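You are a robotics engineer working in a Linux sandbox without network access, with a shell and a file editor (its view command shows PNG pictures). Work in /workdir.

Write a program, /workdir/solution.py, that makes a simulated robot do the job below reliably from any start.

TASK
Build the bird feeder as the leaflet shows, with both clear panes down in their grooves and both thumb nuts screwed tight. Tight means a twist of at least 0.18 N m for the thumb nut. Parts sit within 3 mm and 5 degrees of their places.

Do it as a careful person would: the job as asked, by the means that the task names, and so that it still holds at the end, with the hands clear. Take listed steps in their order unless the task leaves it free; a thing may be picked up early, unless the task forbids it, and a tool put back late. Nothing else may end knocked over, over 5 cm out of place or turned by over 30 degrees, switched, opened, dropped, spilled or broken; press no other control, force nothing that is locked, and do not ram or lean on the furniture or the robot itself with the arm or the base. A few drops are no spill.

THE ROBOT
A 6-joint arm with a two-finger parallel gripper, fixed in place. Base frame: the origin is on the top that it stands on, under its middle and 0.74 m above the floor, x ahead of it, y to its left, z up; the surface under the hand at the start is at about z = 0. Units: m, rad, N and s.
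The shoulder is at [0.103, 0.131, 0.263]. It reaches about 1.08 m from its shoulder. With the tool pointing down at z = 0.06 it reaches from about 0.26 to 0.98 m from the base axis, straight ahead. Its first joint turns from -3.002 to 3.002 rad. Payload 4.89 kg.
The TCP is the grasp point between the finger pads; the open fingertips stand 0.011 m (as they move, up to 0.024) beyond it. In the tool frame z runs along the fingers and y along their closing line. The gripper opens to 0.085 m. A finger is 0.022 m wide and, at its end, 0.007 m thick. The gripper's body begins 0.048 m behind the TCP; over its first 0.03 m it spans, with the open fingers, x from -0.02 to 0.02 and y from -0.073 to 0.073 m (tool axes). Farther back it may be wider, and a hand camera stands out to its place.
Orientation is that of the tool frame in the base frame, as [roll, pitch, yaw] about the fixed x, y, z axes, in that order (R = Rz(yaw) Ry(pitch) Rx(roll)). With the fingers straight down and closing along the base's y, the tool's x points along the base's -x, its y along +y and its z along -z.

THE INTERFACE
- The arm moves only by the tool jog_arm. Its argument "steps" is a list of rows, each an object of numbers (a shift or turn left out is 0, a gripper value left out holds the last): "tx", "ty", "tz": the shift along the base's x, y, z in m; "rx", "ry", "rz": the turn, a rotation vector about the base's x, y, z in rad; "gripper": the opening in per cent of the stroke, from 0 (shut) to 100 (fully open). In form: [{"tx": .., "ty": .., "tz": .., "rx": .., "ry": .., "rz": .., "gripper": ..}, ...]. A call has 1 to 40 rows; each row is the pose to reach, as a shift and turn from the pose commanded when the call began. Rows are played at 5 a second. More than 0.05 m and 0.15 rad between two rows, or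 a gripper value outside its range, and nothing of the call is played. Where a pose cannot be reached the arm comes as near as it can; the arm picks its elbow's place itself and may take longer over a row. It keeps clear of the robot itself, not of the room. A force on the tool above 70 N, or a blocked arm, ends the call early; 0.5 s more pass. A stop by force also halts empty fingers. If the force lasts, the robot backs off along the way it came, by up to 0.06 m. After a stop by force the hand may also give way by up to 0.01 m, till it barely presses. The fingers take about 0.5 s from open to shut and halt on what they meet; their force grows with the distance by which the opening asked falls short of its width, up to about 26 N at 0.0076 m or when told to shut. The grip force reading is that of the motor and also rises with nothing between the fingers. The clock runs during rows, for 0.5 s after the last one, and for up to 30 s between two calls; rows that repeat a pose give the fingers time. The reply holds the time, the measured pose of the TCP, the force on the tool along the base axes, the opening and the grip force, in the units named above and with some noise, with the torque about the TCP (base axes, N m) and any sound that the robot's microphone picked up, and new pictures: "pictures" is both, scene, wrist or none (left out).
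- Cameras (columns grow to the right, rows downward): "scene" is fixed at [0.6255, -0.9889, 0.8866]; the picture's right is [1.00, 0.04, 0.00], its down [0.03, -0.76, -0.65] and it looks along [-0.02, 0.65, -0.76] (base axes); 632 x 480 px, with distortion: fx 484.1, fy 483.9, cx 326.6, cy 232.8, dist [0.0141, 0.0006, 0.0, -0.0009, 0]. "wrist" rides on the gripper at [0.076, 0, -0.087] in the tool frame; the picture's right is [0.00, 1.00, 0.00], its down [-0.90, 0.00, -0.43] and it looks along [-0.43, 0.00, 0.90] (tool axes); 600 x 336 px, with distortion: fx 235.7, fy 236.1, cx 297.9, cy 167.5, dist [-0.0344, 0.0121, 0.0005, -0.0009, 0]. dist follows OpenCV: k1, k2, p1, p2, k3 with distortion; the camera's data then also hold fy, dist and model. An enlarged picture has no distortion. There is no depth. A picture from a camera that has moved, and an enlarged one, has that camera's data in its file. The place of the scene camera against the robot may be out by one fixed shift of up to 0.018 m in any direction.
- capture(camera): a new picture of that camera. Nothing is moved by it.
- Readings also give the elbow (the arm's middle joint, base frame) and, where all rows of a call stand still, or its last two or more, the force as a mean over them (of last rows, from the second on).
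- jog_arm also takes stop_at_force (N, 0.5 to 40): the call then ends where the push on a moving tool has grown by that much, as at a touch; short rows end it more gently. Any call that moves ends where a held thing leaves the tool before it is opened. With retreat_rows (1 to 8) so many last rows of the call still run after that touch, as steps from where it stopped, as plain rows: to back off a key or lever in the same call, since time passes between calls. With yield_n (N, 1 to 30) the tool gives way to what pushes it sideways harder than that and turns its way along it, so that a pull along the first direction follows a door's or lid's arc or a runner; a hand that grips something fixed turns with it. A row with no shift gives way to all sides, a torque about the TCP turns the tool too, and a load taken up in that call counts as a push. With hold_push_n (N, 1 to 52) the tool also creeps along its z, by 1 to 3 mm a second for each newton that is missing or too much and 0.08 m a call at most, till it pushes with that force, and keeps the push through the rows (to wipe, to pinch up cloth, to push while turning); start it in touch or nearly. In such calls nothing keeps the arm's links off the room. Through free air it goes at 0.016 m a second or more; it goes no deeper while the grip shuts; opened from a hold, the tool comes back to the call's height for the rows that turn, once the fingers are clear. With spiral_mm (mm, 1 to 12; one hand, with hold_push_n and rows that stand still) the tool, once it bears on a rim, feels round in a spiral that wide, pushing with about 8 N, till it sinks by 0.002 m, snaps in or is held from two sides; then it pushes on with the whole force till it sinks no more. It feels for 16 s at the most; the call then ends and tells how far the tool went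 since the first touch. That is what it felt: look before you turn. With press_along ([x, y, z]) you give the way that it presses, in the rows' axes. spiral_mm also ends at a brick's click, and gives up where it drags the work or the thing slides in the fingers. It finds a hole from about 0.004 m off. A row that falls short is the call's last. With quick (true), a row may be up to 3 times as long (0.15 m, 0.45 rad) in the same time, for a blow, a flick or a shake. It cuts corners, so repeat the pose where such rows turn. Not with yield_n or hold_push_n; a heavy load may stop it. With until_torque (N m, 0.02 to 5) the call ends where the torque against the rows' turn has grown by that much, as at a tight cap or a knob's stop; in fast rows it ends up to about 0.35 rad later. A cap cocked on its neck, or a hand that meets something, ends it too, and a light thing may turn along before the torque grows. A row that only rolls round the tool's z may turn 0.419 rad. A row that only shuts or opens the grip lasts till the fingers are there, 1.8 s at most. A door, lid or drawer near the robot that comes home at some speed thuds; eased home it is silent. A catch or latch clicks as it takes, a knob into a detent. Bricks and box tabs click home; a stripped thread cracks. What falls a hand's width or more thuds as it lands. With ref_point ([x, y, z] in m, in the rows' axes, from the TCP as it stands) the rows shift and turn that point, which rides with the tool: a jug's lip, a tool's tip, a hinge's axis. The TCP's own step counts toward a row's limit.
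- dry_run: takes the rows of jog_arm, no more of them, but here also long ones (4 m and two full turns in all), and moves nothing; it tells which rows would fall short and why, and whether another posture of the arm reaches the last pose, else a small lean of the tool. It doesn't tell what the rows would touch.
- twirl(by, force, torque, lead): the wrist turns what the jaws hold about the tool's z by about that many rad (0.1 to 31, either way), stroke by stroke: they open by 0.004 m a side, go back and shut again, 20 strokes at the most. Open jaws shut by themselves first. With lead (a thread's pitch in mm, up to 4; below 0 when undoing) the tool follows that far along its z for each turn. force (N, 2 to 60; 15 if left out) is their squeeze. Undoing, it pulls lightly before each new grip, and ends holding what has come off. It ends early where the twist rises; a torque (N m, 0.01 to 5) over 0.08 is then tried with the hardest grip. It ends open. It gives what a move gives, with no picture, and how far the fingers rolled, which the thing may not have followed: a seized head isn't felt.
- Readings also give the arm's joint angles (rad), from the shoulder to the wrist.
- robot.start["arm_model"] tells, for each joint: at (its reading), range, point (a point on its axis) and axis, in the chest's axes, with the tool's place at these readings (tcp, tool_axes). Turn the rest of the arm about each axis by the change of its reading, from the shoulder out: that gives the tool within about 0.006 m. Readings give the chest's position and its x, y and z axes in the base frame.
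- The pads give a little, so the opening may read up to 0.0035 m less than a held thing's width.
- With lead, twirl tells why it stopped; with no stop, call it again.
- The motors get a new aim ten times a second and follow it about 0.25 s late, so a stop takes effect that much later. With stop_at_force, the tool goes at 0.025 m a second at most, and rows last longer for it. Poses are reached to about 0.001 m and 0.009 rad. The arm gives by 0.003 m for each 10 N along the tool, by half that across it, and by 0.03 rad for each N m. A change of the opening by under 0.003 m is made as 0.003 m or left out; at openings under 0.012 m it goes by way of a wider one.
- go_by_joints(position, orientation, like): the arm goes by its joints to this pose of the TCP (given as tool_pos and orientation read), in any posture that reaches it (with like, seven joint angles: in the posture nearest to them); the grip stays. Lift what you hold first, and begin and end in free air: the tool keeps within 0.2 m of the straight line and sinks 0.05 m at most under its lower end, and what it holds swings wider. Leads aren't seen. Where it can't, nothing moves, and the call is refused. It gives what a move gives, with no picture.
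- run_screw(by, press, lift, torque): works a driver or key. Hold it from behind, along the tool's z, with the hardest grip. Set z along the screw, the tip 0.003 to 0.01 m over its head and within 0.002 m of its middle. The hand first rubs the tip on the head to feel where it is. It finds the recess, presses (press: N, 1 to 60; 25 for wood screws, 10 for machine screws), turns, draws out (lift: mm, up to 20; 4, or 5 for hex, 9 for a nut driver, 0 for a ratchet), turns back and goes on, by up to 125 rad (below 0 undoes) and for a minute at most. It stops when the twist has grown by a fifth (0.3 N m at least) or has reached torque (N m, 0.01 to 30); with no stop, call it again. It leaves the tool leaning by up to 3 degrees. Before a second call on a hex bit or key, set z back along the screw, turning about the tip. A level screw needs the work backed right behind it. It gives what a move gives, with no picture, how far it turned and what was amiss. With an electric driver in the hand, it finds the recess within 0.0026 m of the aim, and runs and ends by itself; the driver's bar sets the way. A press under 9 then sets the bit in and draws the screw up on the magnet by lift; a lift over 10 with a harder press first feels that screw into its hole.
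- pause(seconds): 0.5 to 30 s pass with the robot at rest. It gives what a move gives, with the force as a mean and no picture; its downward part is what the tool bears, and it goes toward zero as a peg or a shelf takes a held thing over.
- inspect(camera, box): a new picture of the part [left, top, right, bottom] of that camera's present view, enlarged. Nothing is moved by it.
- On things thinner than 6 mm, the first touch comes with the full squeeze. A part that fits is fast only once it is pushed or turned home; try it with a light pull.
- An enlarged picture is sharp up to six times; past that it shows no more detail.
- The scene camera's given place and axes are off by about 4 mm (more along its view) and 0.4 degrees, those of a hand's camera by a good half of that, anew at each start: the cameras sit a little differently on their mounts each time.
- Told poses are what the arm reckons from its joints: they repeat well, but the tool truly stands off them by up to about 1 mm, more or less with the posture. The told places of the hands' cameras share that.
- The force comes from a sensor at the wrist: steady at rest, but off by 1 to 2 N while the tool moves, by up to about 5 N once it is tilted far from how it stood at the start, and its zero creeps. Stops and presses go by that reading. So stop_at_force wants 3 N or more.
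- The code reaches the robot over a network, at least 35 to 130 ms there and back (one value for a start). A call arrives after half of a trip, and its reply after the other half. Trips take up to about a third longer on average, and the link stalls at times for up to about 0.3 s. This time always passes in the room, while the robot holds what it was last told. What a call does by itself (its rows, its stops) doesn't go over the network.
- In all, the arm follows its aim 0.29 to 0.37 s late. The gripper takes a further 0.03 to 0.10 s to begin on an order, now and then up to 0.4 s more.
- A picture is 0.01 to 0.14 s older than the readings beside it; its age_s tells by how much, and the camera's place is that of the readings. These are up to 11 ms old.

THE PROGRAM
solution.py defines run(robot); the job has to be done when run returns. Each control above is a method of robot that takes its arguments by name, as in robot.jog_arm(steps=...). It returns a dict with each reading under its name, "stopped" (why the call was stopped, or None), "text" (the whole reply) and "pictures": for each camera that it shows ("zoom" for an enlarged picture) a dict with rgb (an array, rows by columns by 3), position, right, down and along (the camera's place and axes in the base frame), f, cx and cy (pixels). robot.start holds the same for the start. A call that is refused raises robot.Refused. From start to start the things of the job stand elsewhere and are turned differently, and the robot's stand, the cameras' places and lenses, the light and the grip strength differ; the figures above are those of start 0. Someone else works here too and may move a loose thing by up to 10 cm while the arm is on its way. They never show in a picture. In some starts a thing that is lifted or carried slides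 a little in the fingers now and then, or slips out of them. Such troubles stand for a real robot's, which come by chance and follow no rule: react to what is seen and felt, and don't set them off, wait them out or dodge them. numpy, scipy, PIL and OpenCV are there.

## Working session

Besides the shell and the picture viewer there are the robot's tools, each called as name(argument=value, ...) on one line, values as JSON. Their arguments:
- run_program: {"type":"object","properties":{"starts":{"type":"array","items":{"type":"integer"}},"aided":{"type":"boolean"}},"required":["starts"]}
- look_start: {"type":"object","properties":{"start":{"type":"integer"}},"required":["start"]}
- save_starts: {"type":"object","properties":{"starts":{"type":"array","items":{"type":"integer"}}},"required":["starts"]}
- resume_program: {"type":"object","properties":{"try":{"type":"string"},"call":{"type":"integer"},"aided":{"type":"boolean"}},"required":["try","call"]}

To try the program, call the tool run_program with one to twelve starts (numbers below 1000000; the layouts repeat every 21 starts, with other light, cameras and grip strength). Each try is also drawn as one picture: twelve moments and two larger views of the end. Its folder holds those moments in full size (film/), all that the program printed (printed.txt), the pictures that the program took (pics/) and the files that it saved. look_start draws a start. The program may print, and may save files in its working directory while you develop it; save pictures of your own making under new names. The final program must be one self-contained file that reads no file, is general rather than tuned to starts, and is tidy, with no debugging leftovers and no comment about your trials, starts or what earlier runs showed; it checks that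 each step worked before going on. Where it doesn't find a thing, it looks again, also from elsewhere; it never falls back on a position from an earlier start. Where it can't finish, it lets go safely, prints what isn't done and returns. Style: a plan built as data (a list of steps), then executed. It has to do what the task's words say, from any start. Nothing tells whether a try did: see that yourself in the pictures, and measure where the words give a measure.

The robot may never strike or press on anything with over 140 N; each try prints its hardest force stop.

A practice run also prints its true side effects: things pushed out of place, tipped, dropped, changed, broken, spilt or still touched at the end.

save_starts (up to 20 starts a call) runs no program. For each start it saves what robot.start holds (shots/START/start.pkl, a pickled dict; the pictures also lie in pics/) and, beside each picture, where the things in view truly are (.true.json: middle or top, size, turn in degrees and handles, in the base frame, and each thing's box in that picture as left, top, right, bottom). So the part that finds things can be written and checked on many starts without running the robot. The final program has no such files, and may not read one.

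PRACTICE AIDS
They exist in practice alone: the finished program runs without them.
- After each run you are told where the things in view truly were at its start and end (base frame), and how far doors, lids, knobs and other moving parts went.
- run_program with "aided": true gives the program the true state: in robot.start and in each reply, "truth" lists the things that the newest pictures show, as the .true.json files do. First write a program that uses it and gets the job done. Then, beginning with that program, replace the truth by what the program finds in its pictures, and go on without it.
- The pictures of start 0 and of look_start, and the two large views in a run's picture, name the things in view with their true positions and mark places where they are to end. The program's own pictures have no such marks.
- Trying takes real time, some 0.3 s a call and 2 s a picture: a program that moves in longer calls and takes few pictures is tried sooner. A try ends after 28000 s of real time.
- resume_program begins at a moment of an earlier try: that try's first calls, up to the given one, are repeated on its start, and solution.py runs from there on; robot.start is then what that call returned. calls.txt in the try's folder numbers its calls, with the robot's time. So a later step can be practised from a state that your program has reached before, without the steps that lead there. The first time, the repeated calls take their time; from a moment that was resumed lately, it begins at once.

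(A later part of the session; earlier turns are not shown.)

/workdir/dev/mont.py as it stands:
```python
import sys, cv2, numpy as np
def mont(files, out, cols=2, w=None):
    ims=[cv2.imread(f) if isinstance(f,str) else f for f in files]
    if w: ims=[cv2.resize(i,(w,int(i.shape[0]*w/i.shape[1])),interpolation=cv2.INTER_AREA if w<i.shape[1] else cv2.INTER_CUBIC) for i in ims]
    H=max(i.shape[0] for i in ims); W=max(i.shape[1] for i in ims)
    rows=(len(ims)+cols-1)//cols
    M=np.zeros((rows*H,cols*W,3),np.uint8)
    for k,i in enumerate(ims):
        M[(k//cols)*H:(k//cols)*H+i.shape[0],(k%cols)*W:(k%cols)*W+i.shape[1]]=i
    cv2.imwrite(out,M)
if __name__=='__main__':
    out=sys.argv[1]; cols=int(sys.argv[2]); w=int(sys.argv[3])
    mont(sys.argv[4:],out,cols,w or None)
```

```bash
cd /workdir; cat src/70_survey.py
```

```text
# ---------------------------------------------------------------- getting to know the table

KIT = ((ROOF, 1), (STAND, 1), (PEG_BLOCK, 1), (PERCH_RACK, 1), (DISH, 2), (ROLL, 2), (WEDGE, 1), (NUT, 2), (WASHER, 2))
# Where the hand looks from, in the feeder floor's frame: x, y, the way it faces, and whether the floor is enlarged.
LOOKOUTS = ((0, -0.09, 90, True), (-0.2, -0.2, 90, False), (0.22, -0.2, 90, False), (-0.07, 0, 0, True),
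            (0.2, 0.03, -90, False), (0, 0.06, -90, True), (-0.24, 0, -90, False))
MORE_LOOKOUTS = ((0.3, -0.15, 0), (0.3, 0.1, -30), (0, -0.22, -45), (-0.25, -0.15, -135), (-0.25, 0.12, 135))
HIGH, ALOFT = 0.3, 0.21
FIXED = np.zeros(6)
LYING_FLAT = leeway(10, 10, 0.1, 0.02, 0.02, 3)
AS_SEEN = leeway(3, 3, 0.5, 0.1, 0.1, 2)
IN_HOLDER = leeway(4, 1, 0.3, 1.5, 0.8, 1)


class Scout:
    """Gets the hand about, and keeps the bench true to what the cameras show."""

    def __init__(self, robot):
        self.arm, self.bench = Arm(robot), Bench()
        self.hold = 0.0         # the opening at which the fingers shut on what they hold

    @property
    def floor(self):
        return self.bench.all(FLOOR)[0]

    @property
    def held(self):
        return next(iter(self.bench.load(self.arm)), None)

    def mind_grip(self):
        """Notices when the part has left the fingers, and takes it off the bench until it is found again."""
        part, arm = self.held, self.arm
        if part and (abs(arm.gap - self.hold) > min(4.5 * MM, self.hold / 2) or "left the tool" in (arm.stopped or "")):
            self.bench.lose(part)
            arm.grip(max(arm.gap, self.hold) + 9 * MM)
            raise Trouble(f"the {part.kind.name} left the fingers")

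    def touch(self, *poses, **how):
        """Moves, and returns whether the hand got there unstopped."""
        arrived = self.arm.move(*poses, **how)
        self.mind_grip()
        return arrived

    def go(self, *poses, **how):
        if not self.touch(*poses, **how):
            raise Trouble(f"the arm stopped: {self.arm.stopped}")

    def route(self, goal, opening=0.0, lowest=ALOFT):
        part, gap = self.held, max(self.arm.gap, opening)
        found = routes(self.bench, self.arm.aim, goal, gap, *((part, part.local) if part else (None, None, lowest)))
        return next(filter(self.arm.reaches, found), None)

    def travel(self, goal, opening=None, path=None):
        path = path or self.route(goal, opening or 0.0)
        if not path:
            raise Trouble("no clear way for the arm")
        self.go(*path[1:], opening=opening, step=17 * MM if self.held else 45 * MM)

    def stand(self, poses, lowest=ALOFT):
        """Brings the open hand to the first of the poses that it can get to."""
        for T in map(within_reach, poses):
            path = self.bench.hand_room(T, STROKE) > 20 * MM and self.route(T, STROKE, lowest)
            if path:
                self.travel(T, STROKE, path)
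                return True
        return False

    def look_from(self, position, facing):
        """A wrist view from about that place, or None if the hand can't get there."""
        if self.stand((hand(position, facing + turn * DEG) for turn in (0, 20, -20, 45, -45)), HIGH):
            return self.arm.look()
        return None

    def look_at(self, place, radius, lean=0.0, sides=(0, 120, -120)):
        """Wide and enlarged views of what is round a place, from several sides."""
        views, camera = [], self.arm.mounts["wrist"].told
        for side in sides:
            facings = math.atan2(*(place - PIVOT)[1::-1]) + (side + np.array([0, 25, -25, 45, -45])) * DEG
            poses = [shifted(H, place - apply(H @ camera, (0, 0, distance)))
                     for distance in (0.33, 0.42) for H in (hand((0, 0, 0), facing, lean) for facing in facings)]
            if self.stand(sorted(poses, key=lambda T: not Posture(T))):
                views += self.arm.look_twice(place + np.array([heading(k * math.pi / 4) for k in range(8)]) * radius)
        return views

    # The first look round

    def find_floor(self):
        """The feeder floor's rough pose, its x pointing away from the robot."""
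        here = Posture(self.arm.T).swing
        for swing in (None, 0.7, -0.5, 0, 1.4, -1.2):
            if swing is not None:
                self.look_from(PIVOT * [1, 1, 0] + heading(here + swing) * 0.5 + UP * HIGH, here + swing + 0.3)
            for camera in ("scene", "wrist"):
                view = self.arm.look(camera)
                fits = search(FLOOR.shape, 2, [view], PEDESTAL.shape.solids, view.on_level(view.size / 2, 0)[0], 0.6)
                if fits and fits[0].match > 0.45 and fits[0].colour > 0.8:
                    T = fits[0].T
                    return T if T[:3, 0] @ (T[:3, 3] - PIVOT) > 0 else T @ flat(yaw=math.pi)
        raise Trouble("the feeder floor is nowhere to be seen")

    def settle_wrist_camera(self, F, views, close):
        """Fits the wrist camera's seat so that the feeder floor shows in one place from all sides. Returns that."""
        mount, yaws = self.arm.mounts["wrist"], yaw_of(F) + np.arange(-2, 3) * DEG
        mount.twist = np.zeros(6)
        shown = [match_near(FLOOR.shape, yaws, [view], NO_SOLIDS, F[:3, 3], 16 * MM).T - F for view in close]
        effects = np.vstack([np.hstack([np.eye(2), -view.told[:2, :3]]) for view in close])
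        shifts = np.linalg.lstsq(effects, np.concatenate([T[:2, 3] for T in shown]), rcond=0.05)[0]
        F, mount.twist[:3] = shifted(F, (*shifts[:2], 0)), shifts[2:]
        for reach in (6 * MM, 4 * MM, 2 * MM):
            F = levelled(fit(FLOOR.shape, F, views + close, LYING_FLAT, reach, mount=mount,
                             play=leeway(3, 3, 3, 0.3, 0.3, 0.3)).T)
        return F

    def look_round(self, F):
        """Looks over the table from all sides of the feeder floor. Returns the views, or None if they disagree."""
        views, close = [], []
        for x, y, facing, enlarge in LOOKOUTS:
            view = self.look_from(apply(F, (x, y, HIGH)), yaw_of(F) + facing * DEG)
            if view and enlarge:
                if not close:
                    fits = search(FLOOR.shape, 2, [view], NO_SOLIDS, F[:3, 3], 0.15)
                    F = FLOOR.nearest(fits[0].T, F) if fits else F
                close.append(self.arm.look_closer(apply(F, FLOOR.shape.skin), view))
            views += [view] if view else []
        F = self.settle_wrist_camera(F, views, close) if close else F
        if len(close) < 2 or min(fit(FLOOR.shape, F, [view], AS_SEEN / 10, 1 * MM).match for view in close) < 0.6:
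            return None
        self.bench.add(FLOOR, F)
        return views

    def find_leaflet(self, views, overviews):
        """The leaflet stands along a long side of the feeder floor. The overviews tell its columns apart."""
        F, shape, others, fits = self.floor.T, LEAFLET.shape, self.bench.solids(), []
        for side, x in product((0, math.pi), (0, 0.16, -0.16)):
            near = match_near(shape, yaw_of(F) + side + np.arange(-30, 31, 5) * DEG, views, others,
                              apply(F @ flat(yaw=side), (x, 0.19, 0)), 0.11)
            for T in (near.T @ flat(column * 82 * MM) for column in (0, 1, -1)):
                far = fit(shape, T, overviews, AS_SEEN, 6 * MM, others)
                score = 0.2 * near.match + (far.match if far.count > 200 else near.match)
                fits += [Fit(T, score, far.count)] * self.bench.vacant(shape, T)
        best = max(fits, key=lambda found: found.match, default=None)
        if best and best.match > 0.42:
            self.bench.add(LEAFLET, best.T)

    def take_stock(self, views):
        """Adds what the views show of the kit, and returns whether that is all of it."""
        for kind, count in KIT:
            if len(self.bench.all(kind)) < count:
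                shape, others = filled(kind), self.bench.solids()
                for found in search(shape, kind.turns, views, others, self.floor.place, 0.68, 3 + 3 * count):
                    if sure(found) and len(self.bench.all(kind)) < count and self.bench.vacant(shape, found.T):
                        self.bench.add(kind, found.T)
        return all(len(self.bench.all(kind)) == count for kind, count in KIT)

    def look_farther(self):
        F = self.floor.T
        views = [self.look_from(apply(F, (x, y, HIGH)), yaw_of(F) + facing * DEG) for x, y, facing in MORE_LOOKOUTS]
        return [view for view in views if view]

    def settle_scene_camera(self, views):
        """Fits the scene camera's seat on all that the wrist camera has found."""
        mount, F, whole = self.arm.mounts["scene"], self.floor.T, Shape()
        for thing in self.bench.things[1:]:
            whole.add(thing.kind.shape, thing.T)
        seen = match_near(FLOOR.shape, [yaw_of(F)], views, self.bench.solids([self.floor]), F[:3, 3], 45 * MM)
        mount.twist[:3] += (F - seen.T)[:3, 3] @ mount.told[:3, :3]
        for reach in (12 * MM, 5 * MM):
            fit(whole, np.eye(4), views, FIXED, reach, PEDESTAL.shape.solids, mount=mount,
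                play=leeway(10, 10, 10, 0.5, 0.5, 0.5))

    def survey(self):
        self.go(within_reach(at_height(self.arm.aim, max(HIGH, self.arm.aim[2, 3]))))
        views = next(filter(None, (self.look_round(self.find_floor()) for _ in range(3))), None)
        if not views:
            raise Trouble("the views of the feeder floor don't agree")
        overviews = [self.arm.overview, self.arm.look("scene"), self.arm.look_closer(self.floor.skin)]
        self.settle_scene_camera(overviews)
        self.find_leaflet(views, overviews[:2])
        if not self.take_stock(views) or not self.bench.all(LEAFLET):
            views += self.look_farther()
            if not self.bench.all(LEAFLET):
                self.find_leaflet(views, [self.arm.look("scene")])
            self.take_stock(views)
        self.bench.chart_table()
        self.settle_scene_camera(overviews)

    # Keeping track

    def refit(self, thing, views):
        """Fits the feeder floor or a holder anew, and returns its pose as it shows from here."""
        shape, others = thing.kind.shape, self.bench.solids([thing])
        found = fit(shape, thing.T, views, AS_SEEN, 4 * MM, others)
        if found.count > 60 and found.match < 0.6:
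            things, whole = self.bench.group(thing)
            near = match_near(whole, yaw_of(thing.T) + np.arange(-10, 11, 2) * DEG, views[:1],
                              self.bench.solids(things), thing.T[:3, 3], 28 * MM)
            before = thing.T
            thing.put(near.T)
            again = fit(shape, near.T, views, AS_SEEN, 3 * MM, self.bench.solids([thing]))
            found = again if again.match > found.match + 0.15 and again.count > 60 else found
            thing.put(before)
        thing.put(levelled(found.T))
        return found.T

    def overlook(self, points, thing, T):
        """A list of the scene camera's enlarged view of the points, trued on a thing that shows at T."""
        view = self.arm.look_closer(points)
        view.mount = copy.copy(view.mount)
        things, shape = self.bench.group(thing)
        found = fit(shape, T, [view], FIXED, 3 * MM, self.bench.solids(things), mount=view.mount,
                    play=leeway(0, 0, 0, 0.1, 0.1, 0.02))
        return [view] if found.match > 0.4 else []

    def strayed(self, views):
        """A thing that could be in the way and that the views no longer show in its place, or None."""
        for thing in self.bench.things[1:]:
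            if not thing.carrier and thing.kind is not LEAFLET and thing.skin[:, 2].max() > 20 * MM:
                things, shape = self.bench.group(thing)
                others, paint = self.bench.solids(things), apply(thing.T, shape.paint[shape.colour])
                clear = [view for view in views if view.sees(paint, others).mean() > 0.7]
                if clear and likeness(shape, thing.T, clear, others, slack=3 * MM).sum() < 0.5:
                    return thing
        return None

    def sight(self, part):
        """Refits a part and its holder from here. Returns what turned out to be gone from its place, or None."""
        views, holder, T = self.arm.look_twice(part.skin), part.carrier, part.T
        shape, others = part.kind.shape, self.bench.solids([part])
        if holder:
            things, whole = self.bench.group(holder)
            found = match_near(whole, [yaw_of(holder.T)], views[:1], self.bench.solids(things), holder.T[:3, 3], 12 * MM)
            if not sure(found):
                return holder
            holder.put(found.T)
            foot = flat(*part.place[:2], part.skin[:, 2].min(), yaw_of(holder.T))
            found = fit(shape, part.T, views, IN_HOLDER, 4 * MM, self.bench.solids([part]), foot)
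        else:
            offsets = square(12 * MM, 2 * MM).reshape(-1, 3)
            shift = offsets[likeness(shape, T, views, others, offsets).sum(0).argmax()]
            found = fit(shape, shifted(T, shift), views, AS_SEEN, 4 * MM, others, pose(part.place + shift))
            found.colour = likeness(shape, found.T, views, others)[1, 0]
        if not (found.match > 0.35 if holder else sure(found)):
            return part
        part.put(found.T, holder)
        return self.strayed([views[0], self.arm.look("scene")])

    def find_holder(self, thing):
        """Searches for a holder, or the feeder floor, that is no longer where it was."""
        things, shape = self.bench.group(thing)
        place, views = thing.T[:3, 3], []
        for side, radius in ((0, 0.14), (100, 0.14), (-100, 0.3), (180, 0.7)):
            views += self.look_at(place + UP * 0.06, 0.2, sides=(side,))
            for found in search(shape, thing.kind.turns, views[::2], self.bench.solids(things), place, radius):
                if sure(found) and self.bench.vacant(shape, found.T, things):
                    thing.put(thing.kind.nearest(found.T, thing.T))
                    return
        raise Trouble(f"the {thing.kind.name} is nowhere to be seen")

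    def nests(self, kind):
        """For each place that would guide such a part, the poses in which it might stick there."""
        places = [(holder.T @ T, 20 * MM) for holder, T in self.bench.vacancies(kind)]
        places += [(self.floor.T @ step.seat, step.travel + step.thread * MM) for step in PLAN if step.kind is kind
                   and not any(step.holds(other, self.floor) for other in self.bench.all(kind))]
        yaws = np.arange(0, 360, 4) * DEG if kind is GABLE else [0.0]
        return [np.array([shifted(T @ flat(yaw=yaw), UP * rise) for yaw in yaws for rise in np.arange(0, travel, 2 * MM)])
                for T, travel in places]

    def make_out(self, kind, views, centre, radius):
        """The best fit of a part that lies anyhow around the centre."""
        tumble, others, shape = Tumble(kind, views, self.bench.things), self.bench.solids(), kind.shape

        def best_of(poses):
            fits = [fit(shape, T, views, ANYHOW, 4 * MM, others, pose(apply(T, shape.middle))) for T in poses]
            for found in fits:
                found.colour = likeness(shape, found.T, views, others)[1, 0]
            return max(fits, key=lambda found: found.score * (found.count > 40))

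        nested = [poses[tumble.scores(poses, 2 * MM).argmax()] for poses in self.nests(kind)]
        middle = best_of(nested + tumble.candidates(centre, radius)).T @ pose(shape.middle)
        return best_of(middle @ pose(turn=rot(turn)) @ pose(-shape.middle) for turn in math.pi * np.eye(4)[:, 1:])

    def find_part(self, part):
        """Searches for a part that has fallen or has been moved, first near where it was, then all over."""
        self.bench.lose(part)
        kind, centre, views = part.kind, part.place * [1, 1, 0] + UP * 0.02, []
        for radius, lean, sides in ((0.14, 0, (0, 120, -120)), (0.3, 30, (180, 60, -60)), (0.7, 0, ())):
            views += self.look_at(centre, min(radius, 0.2), lean * DEG, sides) if sides else self.look_farther()
            found = self.make_out(kind, views + [self.arm.look("scene")], centre, radius)
            place = apply(found.T, kind.shape.middle)
            if found.match > 0.3 and (math.dist(place, centre) > 0.09 or not sure(found)):
                close = self.look_at(place, kind.shape.radius + 0.03, lean * DEG, (30, 150, -90))
                found = self.make_out(kind, close, place, 0.04) if close else found
            if sure(found):
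                self.bench.regain(part, found.T)
                return
        raise Trouble(f"the {kind.name} is nowhere to be seen")

    def find_again(self, thing):
        (self.find_part if thing.kind.pinches else self.find_holder)(thing)
```

```bash
cd /workdir; cat src/80_build.py
```

```text
# ---------------------------------------------------------------- building

IN_HAND = leeway(1.2, 0.5, 2, 0.5, 2, 0.5)
SEATED = leeway(2, 2, 2, 2, 2, 2)


def best_fit(fits):
    """The best of the fits; the first one is the likeliest and is preferred a little."""
    return max(fits, key=lambda found: found.match + 0.06 * (found is fits[0]))


class Builder(Scout):
    """Takes the parts and puts them in their places."""

    def __init__(self, robot):
        super().__init__(robot)
        self.done = {}          # step: the part that it has put in
        self.tight = set()      # the nuts that have been screwed tight

    # Taking a part

    def clear_of(self, part, T, grip, way, margin):
        """The tool at T drawn back along the way until the fingertips are above the part and what stands with it."""
        near = self.bench.group(part.carrier)[0] if part.carrier and part.carrier.kind.holds else [part]
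        rise = max(thing.skin[:, 2].max() for thing in near) + margin - apply(T, fingertips(grip.width))[:, 2].min()
        return shifted(T, way * min(rise / way[2], 0.1))

    def over(self, part, transfer):
        return self.clear_of(part, transfer.take(part), transfer.grip, transfer.pick.way, 15 * MM)

    def lift(self, part, transfer):
        """The way from the grip to where the part can go straight up."""
        take = transfer.take(part)
        if transfer.pick.way is UP:
            return [take]
        return [shifted(T, UP * 3 * MM) for T in (take, self.over(part, transfer))]

    def choose(self, part, step):
        """The easiest transfer of a part to its place or else to where it is better to take, and the way to it."""
        for berth in chain([Berth(self.floor, step.settings, step.travel)], stages(self.bench, part)):
            for transfer in islice(transfers(self.bench, part, berth), 6):
                path, lift = self.route(self.over(part, transfer), transfer.pick.opening), self.lift(part, transfer)
                carry = path and next(routes(self.bench, lift[-1], transfer.hover, transfer.grip.width, part,
                                             inverse(transfer.grip.tool)), None)
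                if carry and self.arm.reaches([*thinned(path, 14), *lift, *thinned(carry, 23),
                                               shifted(transfer.hover, -UP * (berth.travel + HOVER))]):
                    return transfer, path
        return None

    def approach(self, part, path, opening):
        """Brings the hand over a part and returns whether all is still where it was."""
        before = part.T
        self.travel(path[-1], opening, path)
        gone = self.sight(part)
        if gone:
            self.find_again(gone)
        return not gone and apart(before, part.T)[0] < 5 * MM

    def pick(self, part, transfer):
        arm, grip, lift = self.arm, transfer.grip, self.lift(part, transfer)
        take, over = transfer.take(part), self.over(part, transfer)
        self.go(over)
        arm.move(take, step=4 * MM, stop_at_force=6)
        trouble = apart(arm.T, take)[0] > 2.5 * MM and f"the fingers met something on their way to the {part.kind.name}"
        if not trouble:
            arm.grip(0.0)
            if not -min(4.5 * MM, grip.width / 2) < arm.gap - grip.width < 2.5 * MM:
                trouble = f"the fingers shut to {arm.gap / MM:.0f} mm instead of on the {part.kind.name}"
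                arm.grip(transfer.pick.opening)
        if trouble:
            self.go(over, step=10 * MM)
            self.bench.lose(part)
            raise Trouble(trouble)
        local = inverse(arm.T) @ part.T @ transfer.turn
        aside = apply(local, np.multiply(grip.pinch.point, MM))[1]
        part.put(arm.T @ shifted(local, (0, -aside, 0)), arm)
        self.hold = arm.gap
        if len(lift) > 1:
            self.go(*lift, step=8 * MM)

    def drag(self, part):
        """Slides a part with the fingertips to where it may be easier to take. Returns whether there was a way."""
        arm = self.arm
        for H, shift in islice(drags(self.bench, part), 8):
            path = self.route(shifted(H, -H[:3, 2] * 0.07))
            if path and arm.reaches([*thinned(path, 30), H, shifted(H, shift)]):
                if self.approach(part, path, 0.0):
                    self.go(shifted(H, UP * 8 * MM), step=10 * MM)
                    if not self.touch(shifted(H, -UP * 22 * MM), step=1.5 * MM, stop_at_force=4):
                        arm.press(6, straight(arm.aim, shifted(arm.aim, shift), 4 * MM))
                    part.put(shifted(part.T, (arm.T - H)[:3, 3] * [1, 1, 0]))
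                    self.go(shifted(arm.aim, UP * 0.05), step=12 * MM)
                return True
        return False

    def stand_up(self, part):
        """Tips a gable that lies flat up onto its foot. Returns whether there was a way."""
        arm, before = self.arm, part.T
        for (over, *arc, away), upright in islice(tilts(self.bench, part), 6):
            path = self.route(over, STROKE)
            if path and arm.reaches([*thinned(path, 18), *arc, away]):
                if self.approach(part, path, STROKE):
                    take, *arc, away, upright = (part.T @ inverse(before) @ T for T in (*arc, away, upright))
                    self.bench.lose(part)
                    arm.move(take, step=4 * MM, stop_at_force=6)
                    arm.grip(0.0)
                    if abs(arm.gap - SKEW) < 8 * MM and arm.move(*arc, stop_at_force=15):
                        self.bench.regain(part, upright)
                    arm.grip(STROKE)
                    self.go(shifted(arm.aim, (away - arc[-1])[:3, 3] if part in self.bench.things else UP * 0.05),
                            step=8 * MM)
                return True
        return False

    # Setting it down

    def measure(self, transfer, touched=False):
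        """Fits the berth and the held part in the same views, and returns the tool pose that seats the part."""
        part, arm, berth, shape = self.held, self.arm, transfer.berth, self.held.kind.shape
        target = apply(berth.T @ transfer.seat, shape.skin)
        target[:, 2] = target[:, 2].min() + berth.travel
        points = np.vstack([target, part.skin])
        views = arm.look_twice(points)
        seen = self.refit(berth.carrier, views) if berth.carrier else np.eye(4)
        views += self.overlook(points, berth.carrier, seen) if berth.carrier else []
        pinch = pose(apply(part.T, np.multiply(transfer.grip.pinch.point, MM)), arm.T[:3, :3])
        others, local, fits = self.bench.solids([part]), inverse(pinch) @ part.T, []
        for pitches, enough in (((0,), 0.85 + touched), ((4, -4, 9, -9), 0.75), ((15, -15, 22, -22, 30, -30), 0.7),
                                ((38, -38, 46, -46, 54, -54, 62, -62, 70, -70), 0)):
            for pitch, slide in product(pitches, (0, 5 * MM, 10 * MM, -5 * MM)):
                T = shifted(pinch @ pose(turn=rot((0, pitch * DEG, 0))) @ local, -UP * slide)
                fits.append(fit(shape, T, views, IN_HAND, 3.5 * MM, others, pinch))
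            if best_fit(fits).match > enough:
                break
        part.put(best_fit(fits).T, arm)
        goal = part.kind.nearest(seen @ transfer.seat, part.T) @ inverse(part.local)
        if best_fit(fits).match < 0.3 or self.bench.hand_room(goal, arm.gap, (part,)) < -1 * MM:
            raise Trouble(f"the {part.kind.name} sits askew in the fingers")
        return goal

    def lower(self, goal, travel, push):
        """Lowers the part toward its seat until it bears, slowest where it enters. Returns how far it is short."""
        arm, entry = self.arm, goal[2, 3] + travel
        path, bottom = [arm.aim], goal[2, 3] - (1.5 * MM if travel else 5 * MM)
        for height, step in ((entry + 4 * MM, 4), (entry - 5 * MM, 1.3), (goal[2, 3] + 5 * MM, 5), (bottom, 1.1)):
            if bottom <= height < path[-1][2, 3]:
                path += straight(path[-1], at_height(goal, height), step * MM)
        if not self.touch(*path, stop_at_force=push) and arm.T[2, 3] > goal[2, 3] + 2 * MM:
            # The hand gives way after a stop, so it feels its way down once more.
            self.touch(at_height(goal, max(arm.T[2, 3] - 6 * MM, bottom)), step=0.6 * MM, stop_at_force=push)
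        return arm.T[2, 3] - goal[2, 3]

    def dips_in(self, goal, travel):
        """Dips a long part into its guides and tells whether it is free; one end that catches would tip it over."""
        arm, entry = self.arm, goal[2, 3] + travel
        force, torque = arm.force, arm.torque
        free = self.touch(*straight(arm.aim, at_height(goal, entry + 3 * MM), 3 * MM),
                          *straight(at_height(goal, entry + 3 * MM), at_height(goal, entry - 4.5 * MM), 1 * MM),
                          stop_at_force=5)
        return free and arm.force[2] - force[2] < 2.5 and abs((arm.torque - torque) @ arm.T[:3, 1]) < 0.1

    def feel(self, entering):
        """Works a part loose that bears: round in a spiral at the entry, and with a wriggle farther down."""
        arm, about = self.arm, pose(self.held.place)
        if entering:
            arm.press(12, [arm.aim] * 2, spiral_mm=3)
        else:
            arm.press(10, [about @ flat(yaw=k * DEG) @ inverse(about) @ arm.aim
                           for k in (0, 0.7, 1.4, 2, 1.4, 0.7, 0, -0.7, -1.4, -2, -1.4, -0.7, 0, 0)])
        self.mind_grip()

    def insert(self, transfer):
        """Lowers the held part into its berth, going by sight and then by feel."""
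        arm, part, travel, aside = self.arm, self.held, transfer.berth.travel, np.zeros(3)
        long = travel and np.ptp(apply(transfer.seat, part.kind.shape.skin)[:, :2], axis=0).max() > 0.12
        for attempt in range(6):
            goal = shifted(self.measure(transfer), aside)
            self.touch(shifted(goal, UP * (travel + 10 * MM)), step=5 * MM, stop_at_force=8)
            for push in (6, 10, 14):
                wary = long and attempt < 3 and push == 6
                if (not wary or self.dips_in(goal, travel)) and self.lower(goal, travel, push) < (2 if travel else 8) * MM:
                    return
                before, goal = part.skin, self.measure(transfer, touched=True)
                short, rise = arm.T[2, 3] - goal[2, 3], (part.skin - before)[:, 2]
                if long and np.ptp(rise) > 4 * MM:
                    aside = 0.5 * aside + unit((part.place - before[rise.argmax()]) * [1, 1, 0]) * MM
                    break
                if short < 2 * MM:
                    return
                if short > travel + (-8 if wary else 5) * MM:
                    break
                self.feel(short > travel - 4 * MM)
                if arm.T[2, 3] - goal[2, 3] < 2 * MM:
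                    return
                goal = at_height(arm.aim, goal[2, 3])
            self.go(at_height(arm.aim, max(goal[2, 3] + travel, arm.aim[2, 3]) + HOVER), step=10 * MM)
        raise Trouble(f"the {part.kind.name} doesn't go into its place")

    def let_go(self, part, transfer):
        arm, holder = self.arm, transfer.berth.carrier
        part.put(part.T, holder if holder and holder.kind.holds else None)
        arm.grip(transfer.put.opening)
        self.go(self.clear_of(part, arm.aim, transfer.grip, UP, 20 * MM), step=12 * MM)

    def free_hand(self):
        """Sets down what the hand holds, at a free place if it can get to one."""
        part, arm = self.held, self.arm
        grip = Grip(inverse(part.local), Pinch(apply(inverse(part.local), UP * 0.01) / MM, self.hold / MM, 2))
        for berth in stages(self.bench, part):
            seats = np.concatenate([seat @ turns_of(part.kind, seat) for seat in berth.seats])
            put = stance(self.bench, part.kind, grip, berth.T @ seats, (part,))
            transfer = put and Transfer(grip, np.eye(4), put, berth, seats[put.index], put)
            path = put and self.route(transfer.hover)
            if path:
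                self.travel(transfer.hover, path=path)
                self.lower(shifted(transfer.hover, -UP * (berth.travel + HOVER)), berth.travel, 6)
                break
        else:
            self.touch(at_height(arm.aim, 0.0), step=5 * MM, stop_at_force=6)
        self.bench.lose(part)
        arm.grip(arm.gap + 12 * MM)

    # Nuts

    def twirl(self, part):
        """Runs the nut between the fingers down until it is tight."""
        arm = self.arm
        part.put(part.T)
        for _ in range(5):
            arm.note(arm.call("twirl", by=25.0, force=30, torque=TWIST, lead=PITCH))
            if arm.stopped:
                if "torque" in arm.stopped:
                    self.tight.add(part)
                break

    def tighten(self, part):
        """Takes a nut that stands on its rod from straight above, and screws it down."""
        arm, grip = self.arm, min(grips(NUT), key=lambda grip: grip.cost + grip.tool[2, 2])
        frames = pose(part.place - NUT.shape.middle) @ NUT.likes
        best = stance(self.bench, NUT, grip, frames, (part,))
        if not best:
            raise Trouble("the hand can't stand over the thumb nut")
        take = frames[best.index] @ grip.tool
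        self.travel(shifted(take, UP * 30 * MM), best.opening)
        arm.move(take, step=4 * MM, stop_at_force=6)
        self.twirl(part)
        self.go(shifted(arm.aim, UP * 35 * MM), step=12 * MM)

    # Checking

    def judge(self, part, step, views, seen):
        """Fits a part at and above its place on the floor that shows at `seen`. Returns its match and its rival's."""
        shape, others = part.kind.shape, self.bench.solids([part])
        seat = part.kind.nearest(seen @ step.seat, part.T)
        fits = [fit(shape, T, views, SEATED, 3.5 * MM, others, pose(apply(T, shape.middle)))
                for T in (shifted(seat, UP * rise * MM) for rise in (0, 6, 12))]
        best = best_fit(fits)
        part.put(self.floor.T @ inverse(seen) @ best.T, part.carrier)
        return best.match, max([found.match for found in fits if apart(found.T, best.T)[0] > 3 * MM], default=0)

    def shows_from_all_sides(self, part, step):
        views = self.look_at(part.place, part.kind.shape.radius + 0.04, 20 * DEG, (60, 180, -60))
        return self.judge(part, step, views, self.refit(self.floor, views))[0] > 0.45

    def check(self, part, step):
        """Fits a part that has been let go of at its place, and looks from other sides where that leaves a doubt."""
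        views = self.arm.look_twice(part.skin)
        seen = self.refit(self.floor, views)
        match, rival = self.judge(part, step, views + self.overlook(part.skin, self.floor, seen), seen)
        plain = match > max(0.7, rival + 0.1) and step.holds(part, self.floor, step.thread * MM)
        if not plain and not self.shows_from_all_sides(part, step):
            self.bench.lose(part)

    def audit(self):
        """Looks the feeder over, and takes back the steps whose parts no longer show in their places."""
        views = self.look_at(self.floor.place, 0.16, sides=(70, -110))
        self.refit(self.floor, views)
        fits = {step: fit(part.kind.shape, part.T, views, SEATED / 2, 3 * MM, self.bench.solids([part]), pose(part.place))
                for step, part in self.done.items()}
        for step, part in list(self.done.items()):
            if fits[step].count > 60 and fits[step].match < 0.45:
                if not (self.shows_from_all_sides(part, step) and step.holds(part, self.floor)):
                    self.bench.lose(self.done.pop(step))

    # The steps

    def bring(self, part, step, transfer, path):
        """Takes a part and puts it in its place, or down where it is better to take."""
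        if self.approach(part, path, transfer.pick.opening):
            self.pick(part, transfer)
            self.travel(transfer.hover)
            self.insert(transfer)
            arrived = transfer.berth.carrier is self.floor
            if arrived and step.thread and tilt_of(self.arm.T) > 177 * DEG:
                self.twirl(part)
            self.let_go(part, transfer)
            if arrived:
                self.check(part, step)

    def advance(self, step, part):
        """Does the next thing that a part needs on its way to its place."""
        if self.held:
            self.free_hand()
        elif part not in self.bench.things:
            self.find_part(part)
            if self.done and self.bench.room(part.skin, 0.0, self.bench.but([self.floor]), 0.1) < 0.06:
                self.audit()
        elif step.thread and step.holds(part, self.floor, step.thread * MM):
            self.tighten(part)
            self.check(part, step)
        elif choice := self.choose(part, step):
            self.bring(part, step, *choice)
        elif part.carrier or not (part.kind is GABLE and self.stand_up(part) or self.drag(part)):
            self.bench.lose(part)
            raise Trouble(f"no grip reaches the {part.kind.name}")

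    def fetch(self, step):
        """The part for a step: one that has gone astray, else the nearest."""
        kind = step.kind
        if not any(part.carrier is not self.floor for part in self.bench.all(kind) + self.bench.lost if part.kind is kind):
            self.take_stock(self.look_at(self.floor.place, 0.3) + self.look_farther())
        loose = [part for part in self.bench.lost + self.bench.things if part.kind is kind and part.carrier is not self.floor]
        return min(loose, key=lambda part: (part not in self.bench.lost, math.dist(part.place, self.floor.place)),
                   default=Thing(kind, self.floor.T))

    def do(self, step):
        part, troubles = self.fetch(step), 0
        for _ in range(20):
            try:
                self.advance(step, part)
            except Trouble as trouble:
                print(f"Trouble with the {part.kind.name}: {trouble}")
                troubles += 1
            if (part in self.bench.things and not part.carrier and step.holds(part, self.floor)
                    and (part in self.tight or not step.thread)):
                part.put(part.kind.nearest(self.floor.T @ step.seat, part.T), self.floor)
                self.done[step] = part
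                return
            if troubles > 7:
                break
        raise Trouble(f"the {part.kind.name} can't be put in its place")

    def build(self, plan):
        self.survey()
        for _ in range(2 * len(plan)):
            if len(self.done) == len(plan):
                self.audit()
            step = next((step for step in plan if step not in self.done), None)
            if not step:
                return
            self.do(step)

    def withdraw(self):
        """Leaves the hand empty and well above everything."""
        if self.held:
            self.free_hand()
        self.go(within_reach(at_height(self.arm.aim, max(HIGH, self.arm.aim[2, 3]))), step=20 * MM)


def run(robot):
    builder = Builder(robot)
    for job in (lambda: builder.build(PLAN), builder.withdraw):
        try:
            job()
        except Trouble as trouble:
            print("Stopped:", trouble)
    left = [step.kind.name for step in PLAN if step not in builder.done]
    print("Not done: " + ", ".join(left) if left else "The bird feeder is built.")
```

```bash
cd /workdir; cat dev/mk.py; cat dev/t17.py; cat /tmp/a.txt | tail -30; ls dev exp; ls runs | tail -20
```

```text
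"""mk.py [upto=N] [resume=RUN:s5|c123] [drops=step:share,...] [exp=file] [final=1] -> builds solution.py"""
import sys, glob, pickle, base64, re
o=dict(a.split('=') for a in sys.argv[1:]); res=''
src=''.join(open(f).read() for f in sorted(glob.glob('/workdir/src/*.py')))
if 'final' in o: open('/workdir/solution.py','w').write(src); sys.exit()
if 'resume' in o:
    d,i=o['resume'].split(':'); st=pickle.load(open('/workdir/runs/'+d+'/log.pkl','rb'))['states'][i]
    res=base64.b64encode(pickle.dumps(st)).decode(); print('resume at call',st['call'])
names='survey look_round take_stock settle_scene_camera do advance choose sight find_part find_holder make_out pick measure insert let_go free_hand twirl tighten check audit drag stand_up shows_from_all_sides'.split()
tr=[n for n in names if re.search(r'def %s\(self'%n,src)]
open('/workdir/solution.py','w').write(src+f"\nUPTO={o.get('upto',99)}\nRESUME={res!r}\nTRACED={tr}\nDROPS={{{o.get('drops','')}}}\n"+open('/workdir/exp/dev_tail.py').read()+(open(o['exp']).read() if 'exp' in o else ''))
"""drags for the no-grip cases; tilts for flat gables"""
exec(open('/workdir/dev/lib.py').read())
def upto(s,n):
    B=world_bench(s); F=B.all(FLOOR)[0]
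    for k,step in enumerate(PLAN[:n+1]):
        part=min([p for p in B.all(step.kind) if p.carrier is not F],key=lambda p:math.dist(p.place,F.place))
        if k<n: part.put(F.T@step.seat,F)
    return B,F,part,step
def way(B,F,part,step):
    return next(transfers(B,part,Berth(F,step.settings,step.travel)),None) or next((t for b in stages(B,part) for t in transfers(B,part,b)),None)
if __name__=='__main__' and sys.argv[1]=='bad':
  cases=[(upto(s,n),T) for s,n,T in pickle.load(open('/workdir/dev/bad2.pkl','rb'))+pickle.load(open('/workdir/dev/bad1.pkl','rb'))]
  B,S=state(Run('019_start4'),'end'); cases.append(((B,B.all(FLOOR)[0],B.all(WEDGE)[0],PLAN[0]),B.all(WEDGE)[0].T))
  for (B,F,part,step),T in cases:
    part.put(T); out=''; t0=time.time()
    for k in range(3):
        d=next(drags(B,part),None)
        if not d: out+=' no drag'; break
        part.put(shifted(part.T,d[1])); out+=' lean %.0f by %s'%(180-tilt_of(d[0])/DEG,(d[1][:2]*1000).round())
        if way(B,F,part,step): out+=' OK'; break
    print(part.kind.name,T[:2,3],out,'%.0fs'%(time.time()-t0))
if __name__=='__main__' and sys.argv[1]=='flat':
  rng=np.random.default_rng(int(sys.argv[2])); n=int(sys.argv[3])
  for s in sys.argv[4:]:
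    for rep in range(3):
        B,F,part,step=upto(int(s),n); a,b=part.place,apply(F.T@step.seat,(0,0,0))
        for _ in range(500):
            T=flat(*(a+(b-a)*rng.random()+rng.normal(0,.07,3))[:2],0,rng.uniform(0,7))@part.kind.rests[-1 if part.kind is PANE else rng.choice([-1,-2])]
            if B.room(apply(T,part.kind.shape.skin),0.0,(part,))>2*MM and B.vacant(part.kind.shape,T,(part,)) and B.inland(apply(T,part.kind.shape.middle))>0: break
        else: print(s,'no place'); continue
        part.put(T); out=''; t0=time.time()
        for k in range(6):
            w=way(B,F,part,step)
            if w and w.berth.carrier is F: out+=' OK'; break
            if w: part.put(w.berth.T@w.seat,w.berth.carrier); out+=' stage(%s,%s)'%(w.grip.pinch.point,w.berth.carrier.kind.name if w.berth.carrier else ''); continue
            t=part.kind is GABLE and next(tilts(B,part),None)
            if t: part.put(t[1]); out+=' tilt %.0f'%(180-tilt_of(t[0][0])/DEG); continue
            d=next(drags(B,part),None)
            if not d: out+=' STUCK'; break
            part.put(shifted(part.T,d[1])); out+=' drag %.0f'%(np.linalg.norm(d[1])*1000)
        print(s,'r %.2f'%math.hypot(*(T[:3,3]-PIVOT)[:2]),out,'%.0fs'%(time.time()-t0),flush=True)
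1 r 0.47  tilt 30 OK 2s
1 r 0.65  drag 120 tilt 30 OK 4s
1 no place
3 r 0.20  drag 30 drag 15 STUCK 4s
3 r 0.47  drag 30 tilt 30 OK 3s
3 r 0.38  drag 30 drag 15 tilt 10 OK 4s
5 no place
5 r 0.25  drag 120 tilt 30 OK 4s
5 r 0.28  drag 80 drag 15 STUCK 6s
7 r 0.23  drag 120 tilt 40 OK 4s
7 no place
7 r 0.23  drag 120 tilt 30 OK 4s
13 r 0.37  drag 80 drag 30 STUCK 6s
13 r 0.34  drag 80 drag 15 STUCK 6s
13 r 0.32  drag 30 STUCK 4s
15 r 0.24  drag 80 drag 15 STUCK 6s
15 r 0.38  drag 50 tilt 30 OK 4s
15 r 0.42  drag 15 tilt 30 OK 4s
17 no place
17 no place
17 no place
19 r 0.34  tilt 30 OK 1s
19 r 0.47  drag 80 tilt 30 OK 2s
19 r 0.82  drag 15 STUCK 2s
dev:
bad1.pkl
bad2.pkl
c1.py
c2.py
cases.py
d1.py
f1.py
f2.py
f3.py
f4.py
f5.py
lib.py
m1.py
m2.py
m3.py
mk.py
mont.py
moved.py
o.png
o2.py
ortho.py
p1.py
show.py
st.sh
stat.py
sub.py
sum.py
sv.py
t1.py
t10.py
t11.py
t12.py
t13.py
t14.py
t15.py
t16.py
t17.py
t2.py
t3.py
t4.py
t5.py
t6.py
t7.py
t8.py
t9.py
top.py
tr.sh
twist0_-0.5.pkl
twist0_0.pkl
v.py
world0.pkl
world1.pkl
world10.pkl
world12.pkl
world2.pkl
world3.pkl
world4.pkl
world5.pkl
world6.pkl
world8.pkl
worlds.pkl
worlds.py

exp:
arm0.py
dev_tail.py
e1.py
e2.py
e3.py
e4.py
e5.py
x_drag.py
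014_start8
014_start9
015_start4
016_start4
017_start5
018_start12
018_start3
019_start1
019_start13
019_start14
019_start15
019_start16
019_start17
019_start18
019_start19
019_start2
019_start4
019_start5
019_start7
020_start13
```

```bash
cd /workdir; cat dev/lib.py dev/top.py; cat dev/debug.py 2>/dev/null | head -150; cat dev/sum.py
```

```text
import sys, pickle, glob, json, time, os
sys.path.insert(0,'/workdir/dev')
from mont import mont

for _f in sorted(glob.glob('/workdir/src/*.py')):
    exec(compile(open(_f).read(),_f,'exec'))
np.set_printoptions(precision=2,suppress=True,linewidth=170)
def overlay(view, items, k=2, others=(), label=None, gamma=0.7):
    im=cv2.resize(view.rgb[:,:,::-1],None,fx=k,fy=k,interpolation=cv2.INTER_CUBIC)
    im=(255*(im/255.)**gamma).astype(np.uint8)
    for shape,T in items:
        P,_=outline(shape.edges,T,view.eye); s=view.sees(P,np.concatenate([shape.solids_at(T),np.reshape(others,(-1,FACES,4))]))
        for u,v in view.project(P[s])[0]:
            cv2.circle(im,(int(((u+.5)*k-.5)*8),int(((v+.5)*k-.5)*8)),8 if k>1.2 else 4,(255,255,0),-1,cv2.LINE_AA,3)
    if label: cv2.putText(im,label,(5,18),0,0.55,(0,255,255),1)
    return im
def shapefit(build, par, T, views, freedom, mount=None, reaches=(3,3,2,2,1.5,1,1,.8,.6,.6), others=(), sig=2.0, fixed=()):
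    par=dict(par); names=[n for n in par if n not in fixed]
    for reach in reaches:
        reach*=MM; S=build(**par); Ss=[build(**{**par,n:par[n]+1e-5}) for n in names]; rows=[]
        for v in views:
            P,D=outline(S.edges,T,v.eye); s=v.sees(P,np.concatenate([S.solids_at(T),np.reshape(others,(-1,FACES,4))]))
            if not s.any(): continue
            o,w,m,sc=v.edge_offsets(P[s],D[s],reach)
            mv=[sg*p@F[:3,:3] for sg,F in ((1,T),(-1,v.camera)) for p in (m,np.cross(P[s]-F[:3,3],m))]
            sh=[np.sum((outline(x.edges,T,v.eye)[0][s]-P[s])*m,1)/1e-5 if len(x.edges)==len(P) else 0*o for x in Ss]
            rows.append(np.column_stack([o,w,0.08*MM+0.4/sc,*mv,*sh]))
        R=np.vstack(rows); sp=np.maximum(np.concatenate([freedom,[3*MM]*3+[.3*DEG]*3 if mount else np.zeros(6),[sig]*len(names)]),1e-9)
        o,w,nz,J=R[:,0],R[:,1],R[:,2],R[:,3:]*sp; c=np.zeros(len(sp))
        for _ in range(5):
            t=w/(1+((o-J@c)/(nz+reach/4))**2)**2/(3*nz)**2
            c=np.linalg.solve(J.T*t@J+np.eye(len(sp)),J.T@(t*o))
        res=o-J@c; c*=sp; T=twisted(T,c[:6])
        if mount: mount.twist=mount.twist+c[6:12]
        for n,d in zip(names,c[12:]): par[n]+=d
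    inl=(abs(res)<2.5*nz)&(w>.08)
    print({k:round(float(v),2) for k,v in par.items()},'pos',T[:3,3]*1000,'yaw %.2f'%(yaw_of(T)/DEG),'tilt %.2f match %.3f rms %.3f'%(tilt_of(T)/DEG,inl.mean(),res[inl].std()*1000))
    return par,T
def mounts_of(log):
    w=[l for l in log if l['cam']=='wrist'][0]; c=[l for l in log if l['cam']=='scene'][0]
    return {'wrist':Mount(inverse(w['T'])@told_place(w['pic'])),'scene':Mount(told_place(c['pic']))}
def view_of(l, mounts):
    sc=hand_shape(round(l['gap']*1000)).solids_at(l['T'])
    return View(l['pic'],mounts['wrist'],l['T'],sc[:5]) if l['cam']=='wrist' else View(l['pic'],mounts['scene'],np.eye(4),np.concatenate([sc,Posture(l['T']).solids()]))
def views_of(log, tags, mounts, zoom=None):
    return [view_of(l,mounts) for l in log if l['tag'].startswith(tags) and (zoom is None or l['zoom']==zoom)]
def true_floor(D):
    t=D['truth'][0] if isinstance(D['truth'],list) else D['truth']['things'][0]
    return flat(*t['centre'][:2],0,t['yaw']*DEG)
def load_world(s):
    W=pickle.load(open(f'/workdir/dev/world{s}.pkl','rb')); B=Bench()
    K={k.name:k for k in (FLOOR,LEAFLET,ROOF,STAND,PEG_BLOCK,PERCH_RACK,DISH,ROLL,WEDGE,NUT,WASHER)}
    for n,T in W['things']:
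        if n in K: B.add(K[n],T)
    return B
KINDS = {k.name: k for k in list(globals().values()) if isinstance(k, Kind)}
class Run:
    """a run's log.pkl: R.view(i), R.bench(i), R.show(i, names)"""
    def __init__(self, name):
        self.D=pickle.load(open(f'/workdir/runs/{name}/log.pkl','rb')); self.log=self.D['log']; self.old=name<'018'
        self.mounts={k:Mount(t) for k,(t,w) in self.D['mounts'].items()}
        for k,(t,w) in self.D['mounts'].items(): self.mounts[k].twist=w
    def view(self,i):
        l=self.log[i]
        if 'rgb' not in l['pic']: l['pic']['rgb']=cv2.imdecode(l['pic']['png'],1)
        return view_of(l,self.mounts)
    def bench(self,i=None,world=None):
        w=world or (self.log[i]['world'] if i is not None else self.D['world']); B=Bench()
        arm=Thing(None,self.log[-1 if i is None else i]['T'])
        B.things=[Thing(KINDS[n],T@PERCH.rests[0] if n=='perch' and self.old else T) for n,T,c in w]; B.pedestal=B.things[0]; B.arm=arm
        for t,(n,T,c) in zip(B.things,w): t.carrier=arm if c==-2 else None if c==-1 else B.things[c]
        B.chart_table()
        return B
    def show(self,i,names=None,k=1,at=None):
        B=self.bench(i if at is None else at)
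        B.arm.local=self.log[i]['T']
        return overlay(self.view(i),[(t.kind.shape,t.T) for t in B.things[1:] if names is None or t.kind.name in names],k,B.solids(),'%d %s #%d'%(i,self.log[i]['tag'],self.log[i]['call']))
def sheet(ims,cols=2,out='/workdir/dev/o.png',w=None):
    w=w or ims[0].shape[1]; ims=[cv2.resize(i,(w,int(i.shape[0]*w/i.shape[1])),interpolation=cv2.INTER_AREA) for i in ims]
    h=max(i.shape[0] for i in ims); S=np.zeros((h*((len(ims)+cols-1)//cols),w*cols,3),np.uint8)
    for n,i in enumerate(ims): S[n//cols*h:n//cols*h+i.shape[0],n%cols*w:n%cols*w+w]=i
    cv2.imwrite(out,S)
def find(R,tag,name=None,zoom=None,cam=None):
    out=[]
    for i,l in enumerate(R.log):
        held=[n for n,T,c in l['world'] if c==-2]
        if l['tag']==tag and (name is None or name in held) and zoom in (None,l['zoom']) and cam in (None,l['cam']): out.append(i)
    return out
def at_call(R,call): return [i for i,l in enumerate(R.log) if l['call']==call][0]
exec(open('/workdir/dev/top.py').read())
def top(B,extra=(),size=900,centre=None,span=1.5,hands=()):
    c=np.array(centre if centre is not None else B.all(FLOOR)[0].place[:2]); im=np.full((size,size,3),255,np.uint8)
    px=lambda P:np.rint(np.column_stack([(P[:,0]-c[0])/span+.5,.5-(P[:,1]-c[1])/span])*size).astype(np.int32)
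    if B.table is not None: cv2.polylines(im,[px(B.table[:,0]/1000)],True,(200,200,200))
    for t in list(B.things)+list(extra):
        cv2.polylines(im,[cv2.convexHull(px(t.skin))],True,(0,0,255) if t in extra else (0,0,0)); cv2.putText(im,t.kind.name[-6:],tuple(map(int,px(t.place[None])[0])),0,.35,(255,0,0))
    for T in hands: cv2.polylines(im,[cv2.convexHull(px(apply(T,hand_shape(50).skin)))],True,(0,160,0))
    cv2.circle(im,tuple(map(int,px(PIVOT[None])[0])),4,(0,0,255),-1)
    return im
def state(R,key):
    S=R.D['states'][key]; B=Bench(); th=[Thing(KINDS[n],T) for n,T,c in S['world']]; arm=Thing(None,S['aim'])
    for t,(n,T,c) in zip(th,S['world']): t.carrier=arm if c==-2 else None if c==-1 else th[c]
    n=len(th)-S['lost']; B.things,B.lost,B.pedestal,B.table=th[:n],th[n:],th[0],S['table']
    return B,S
def world_bench(s):
    w=pickle.load(open('/workdir/dev/worlds.pkl','rb'))[s]; B=Bench(); th=[Thing(KINDS[n],T) for n,T,c in w]
    for t,(n,T,c) in zip(th,w): t.carrier=None if c<0 else th[c]
    B.things,B.pedestal=th,th[0]; B.chart_table(); return B
def scatter(B,thing,rng,clear=10*MM):
    things,shape=B.group(thing); T0=thing.T
    for _ in range(200):
        T=shifted(T0,heading(rng.uniform(0,7))*rng.uniform(.05,.1))@flat(yaw=rng.uniform(-.2,.2))
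        if B.room(apply(T,shape.skin),0.0,things)>clear and B.inland(T[:3,3])>-.04 and B.vacant(shape,T,things): thing.put(T); return True
    return False
"""sum.py RUN... one line per odd step"""
import sys,re
ALL='-a' in sys.argv
for run in [a for a in sys.argv[1:] if a!='-a']:
    text=open(f'/workdir/runs/{run}/trace.txt').read(); print('==',run,'cpu',re.findall(r'\(cpu (\d+)',text)); steps=text.split('STEP ')[1:]
    for s in steps:
        head=s.split('\n')[0]
        fits=re.findall(r'fit\[(\w+)\] (.*?) m=(\S+) n=(\d+)',s)
        inh=[max(float(m) for m in re.findall(r'fit\[measure\] .*? m=(\S+)',x) or [0]) for x in s.split('> measure')[1:]]
        fl=[float(m) for w,k,m,n in fits if w=='refit']; ov=[float(m) for w,k,m,n in fits if w=='overlook']; ck=[float(m) for w,k,m,n in fits if w=='judge']; si=[float(m) for w,k,m,n in fits if w=='sight']
        chk=re.findall(r'< check (.*)',s); feels=s.count('hold_p='); tr=re.findall(r' ! (.{0,70})',s); ch=re.findall(r'< choose cost (\S+)',s)
        off=max([abs(float(x)) for c in chk for x in re.findall(r'\[(.*?)\]',c)[0].split()] or [9])
        odd='> drag' in s or '> stand_up' in s or tr or feels or len(inh)!=1 or inh[0]<.7 or min(fl or [0])<.7 or max(ck or [0])<.7 or off>1.5 or 'gone' in s or min(si or [0])<.6
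        if odd or ALL: print(' ',head,'|c',*ch,'|si',*si,'|hand',*inh,'|fl %.2f ov %.2f'%(min(fl or [0]),min(ov or [0])),'|feel',feels,'|ck %.2f off %.1f'%(max(ck or [0]),off),*re.findall(r'sight gone .*|> drag|> stand_up|> shows',s)[:6],*tr[:4])
```

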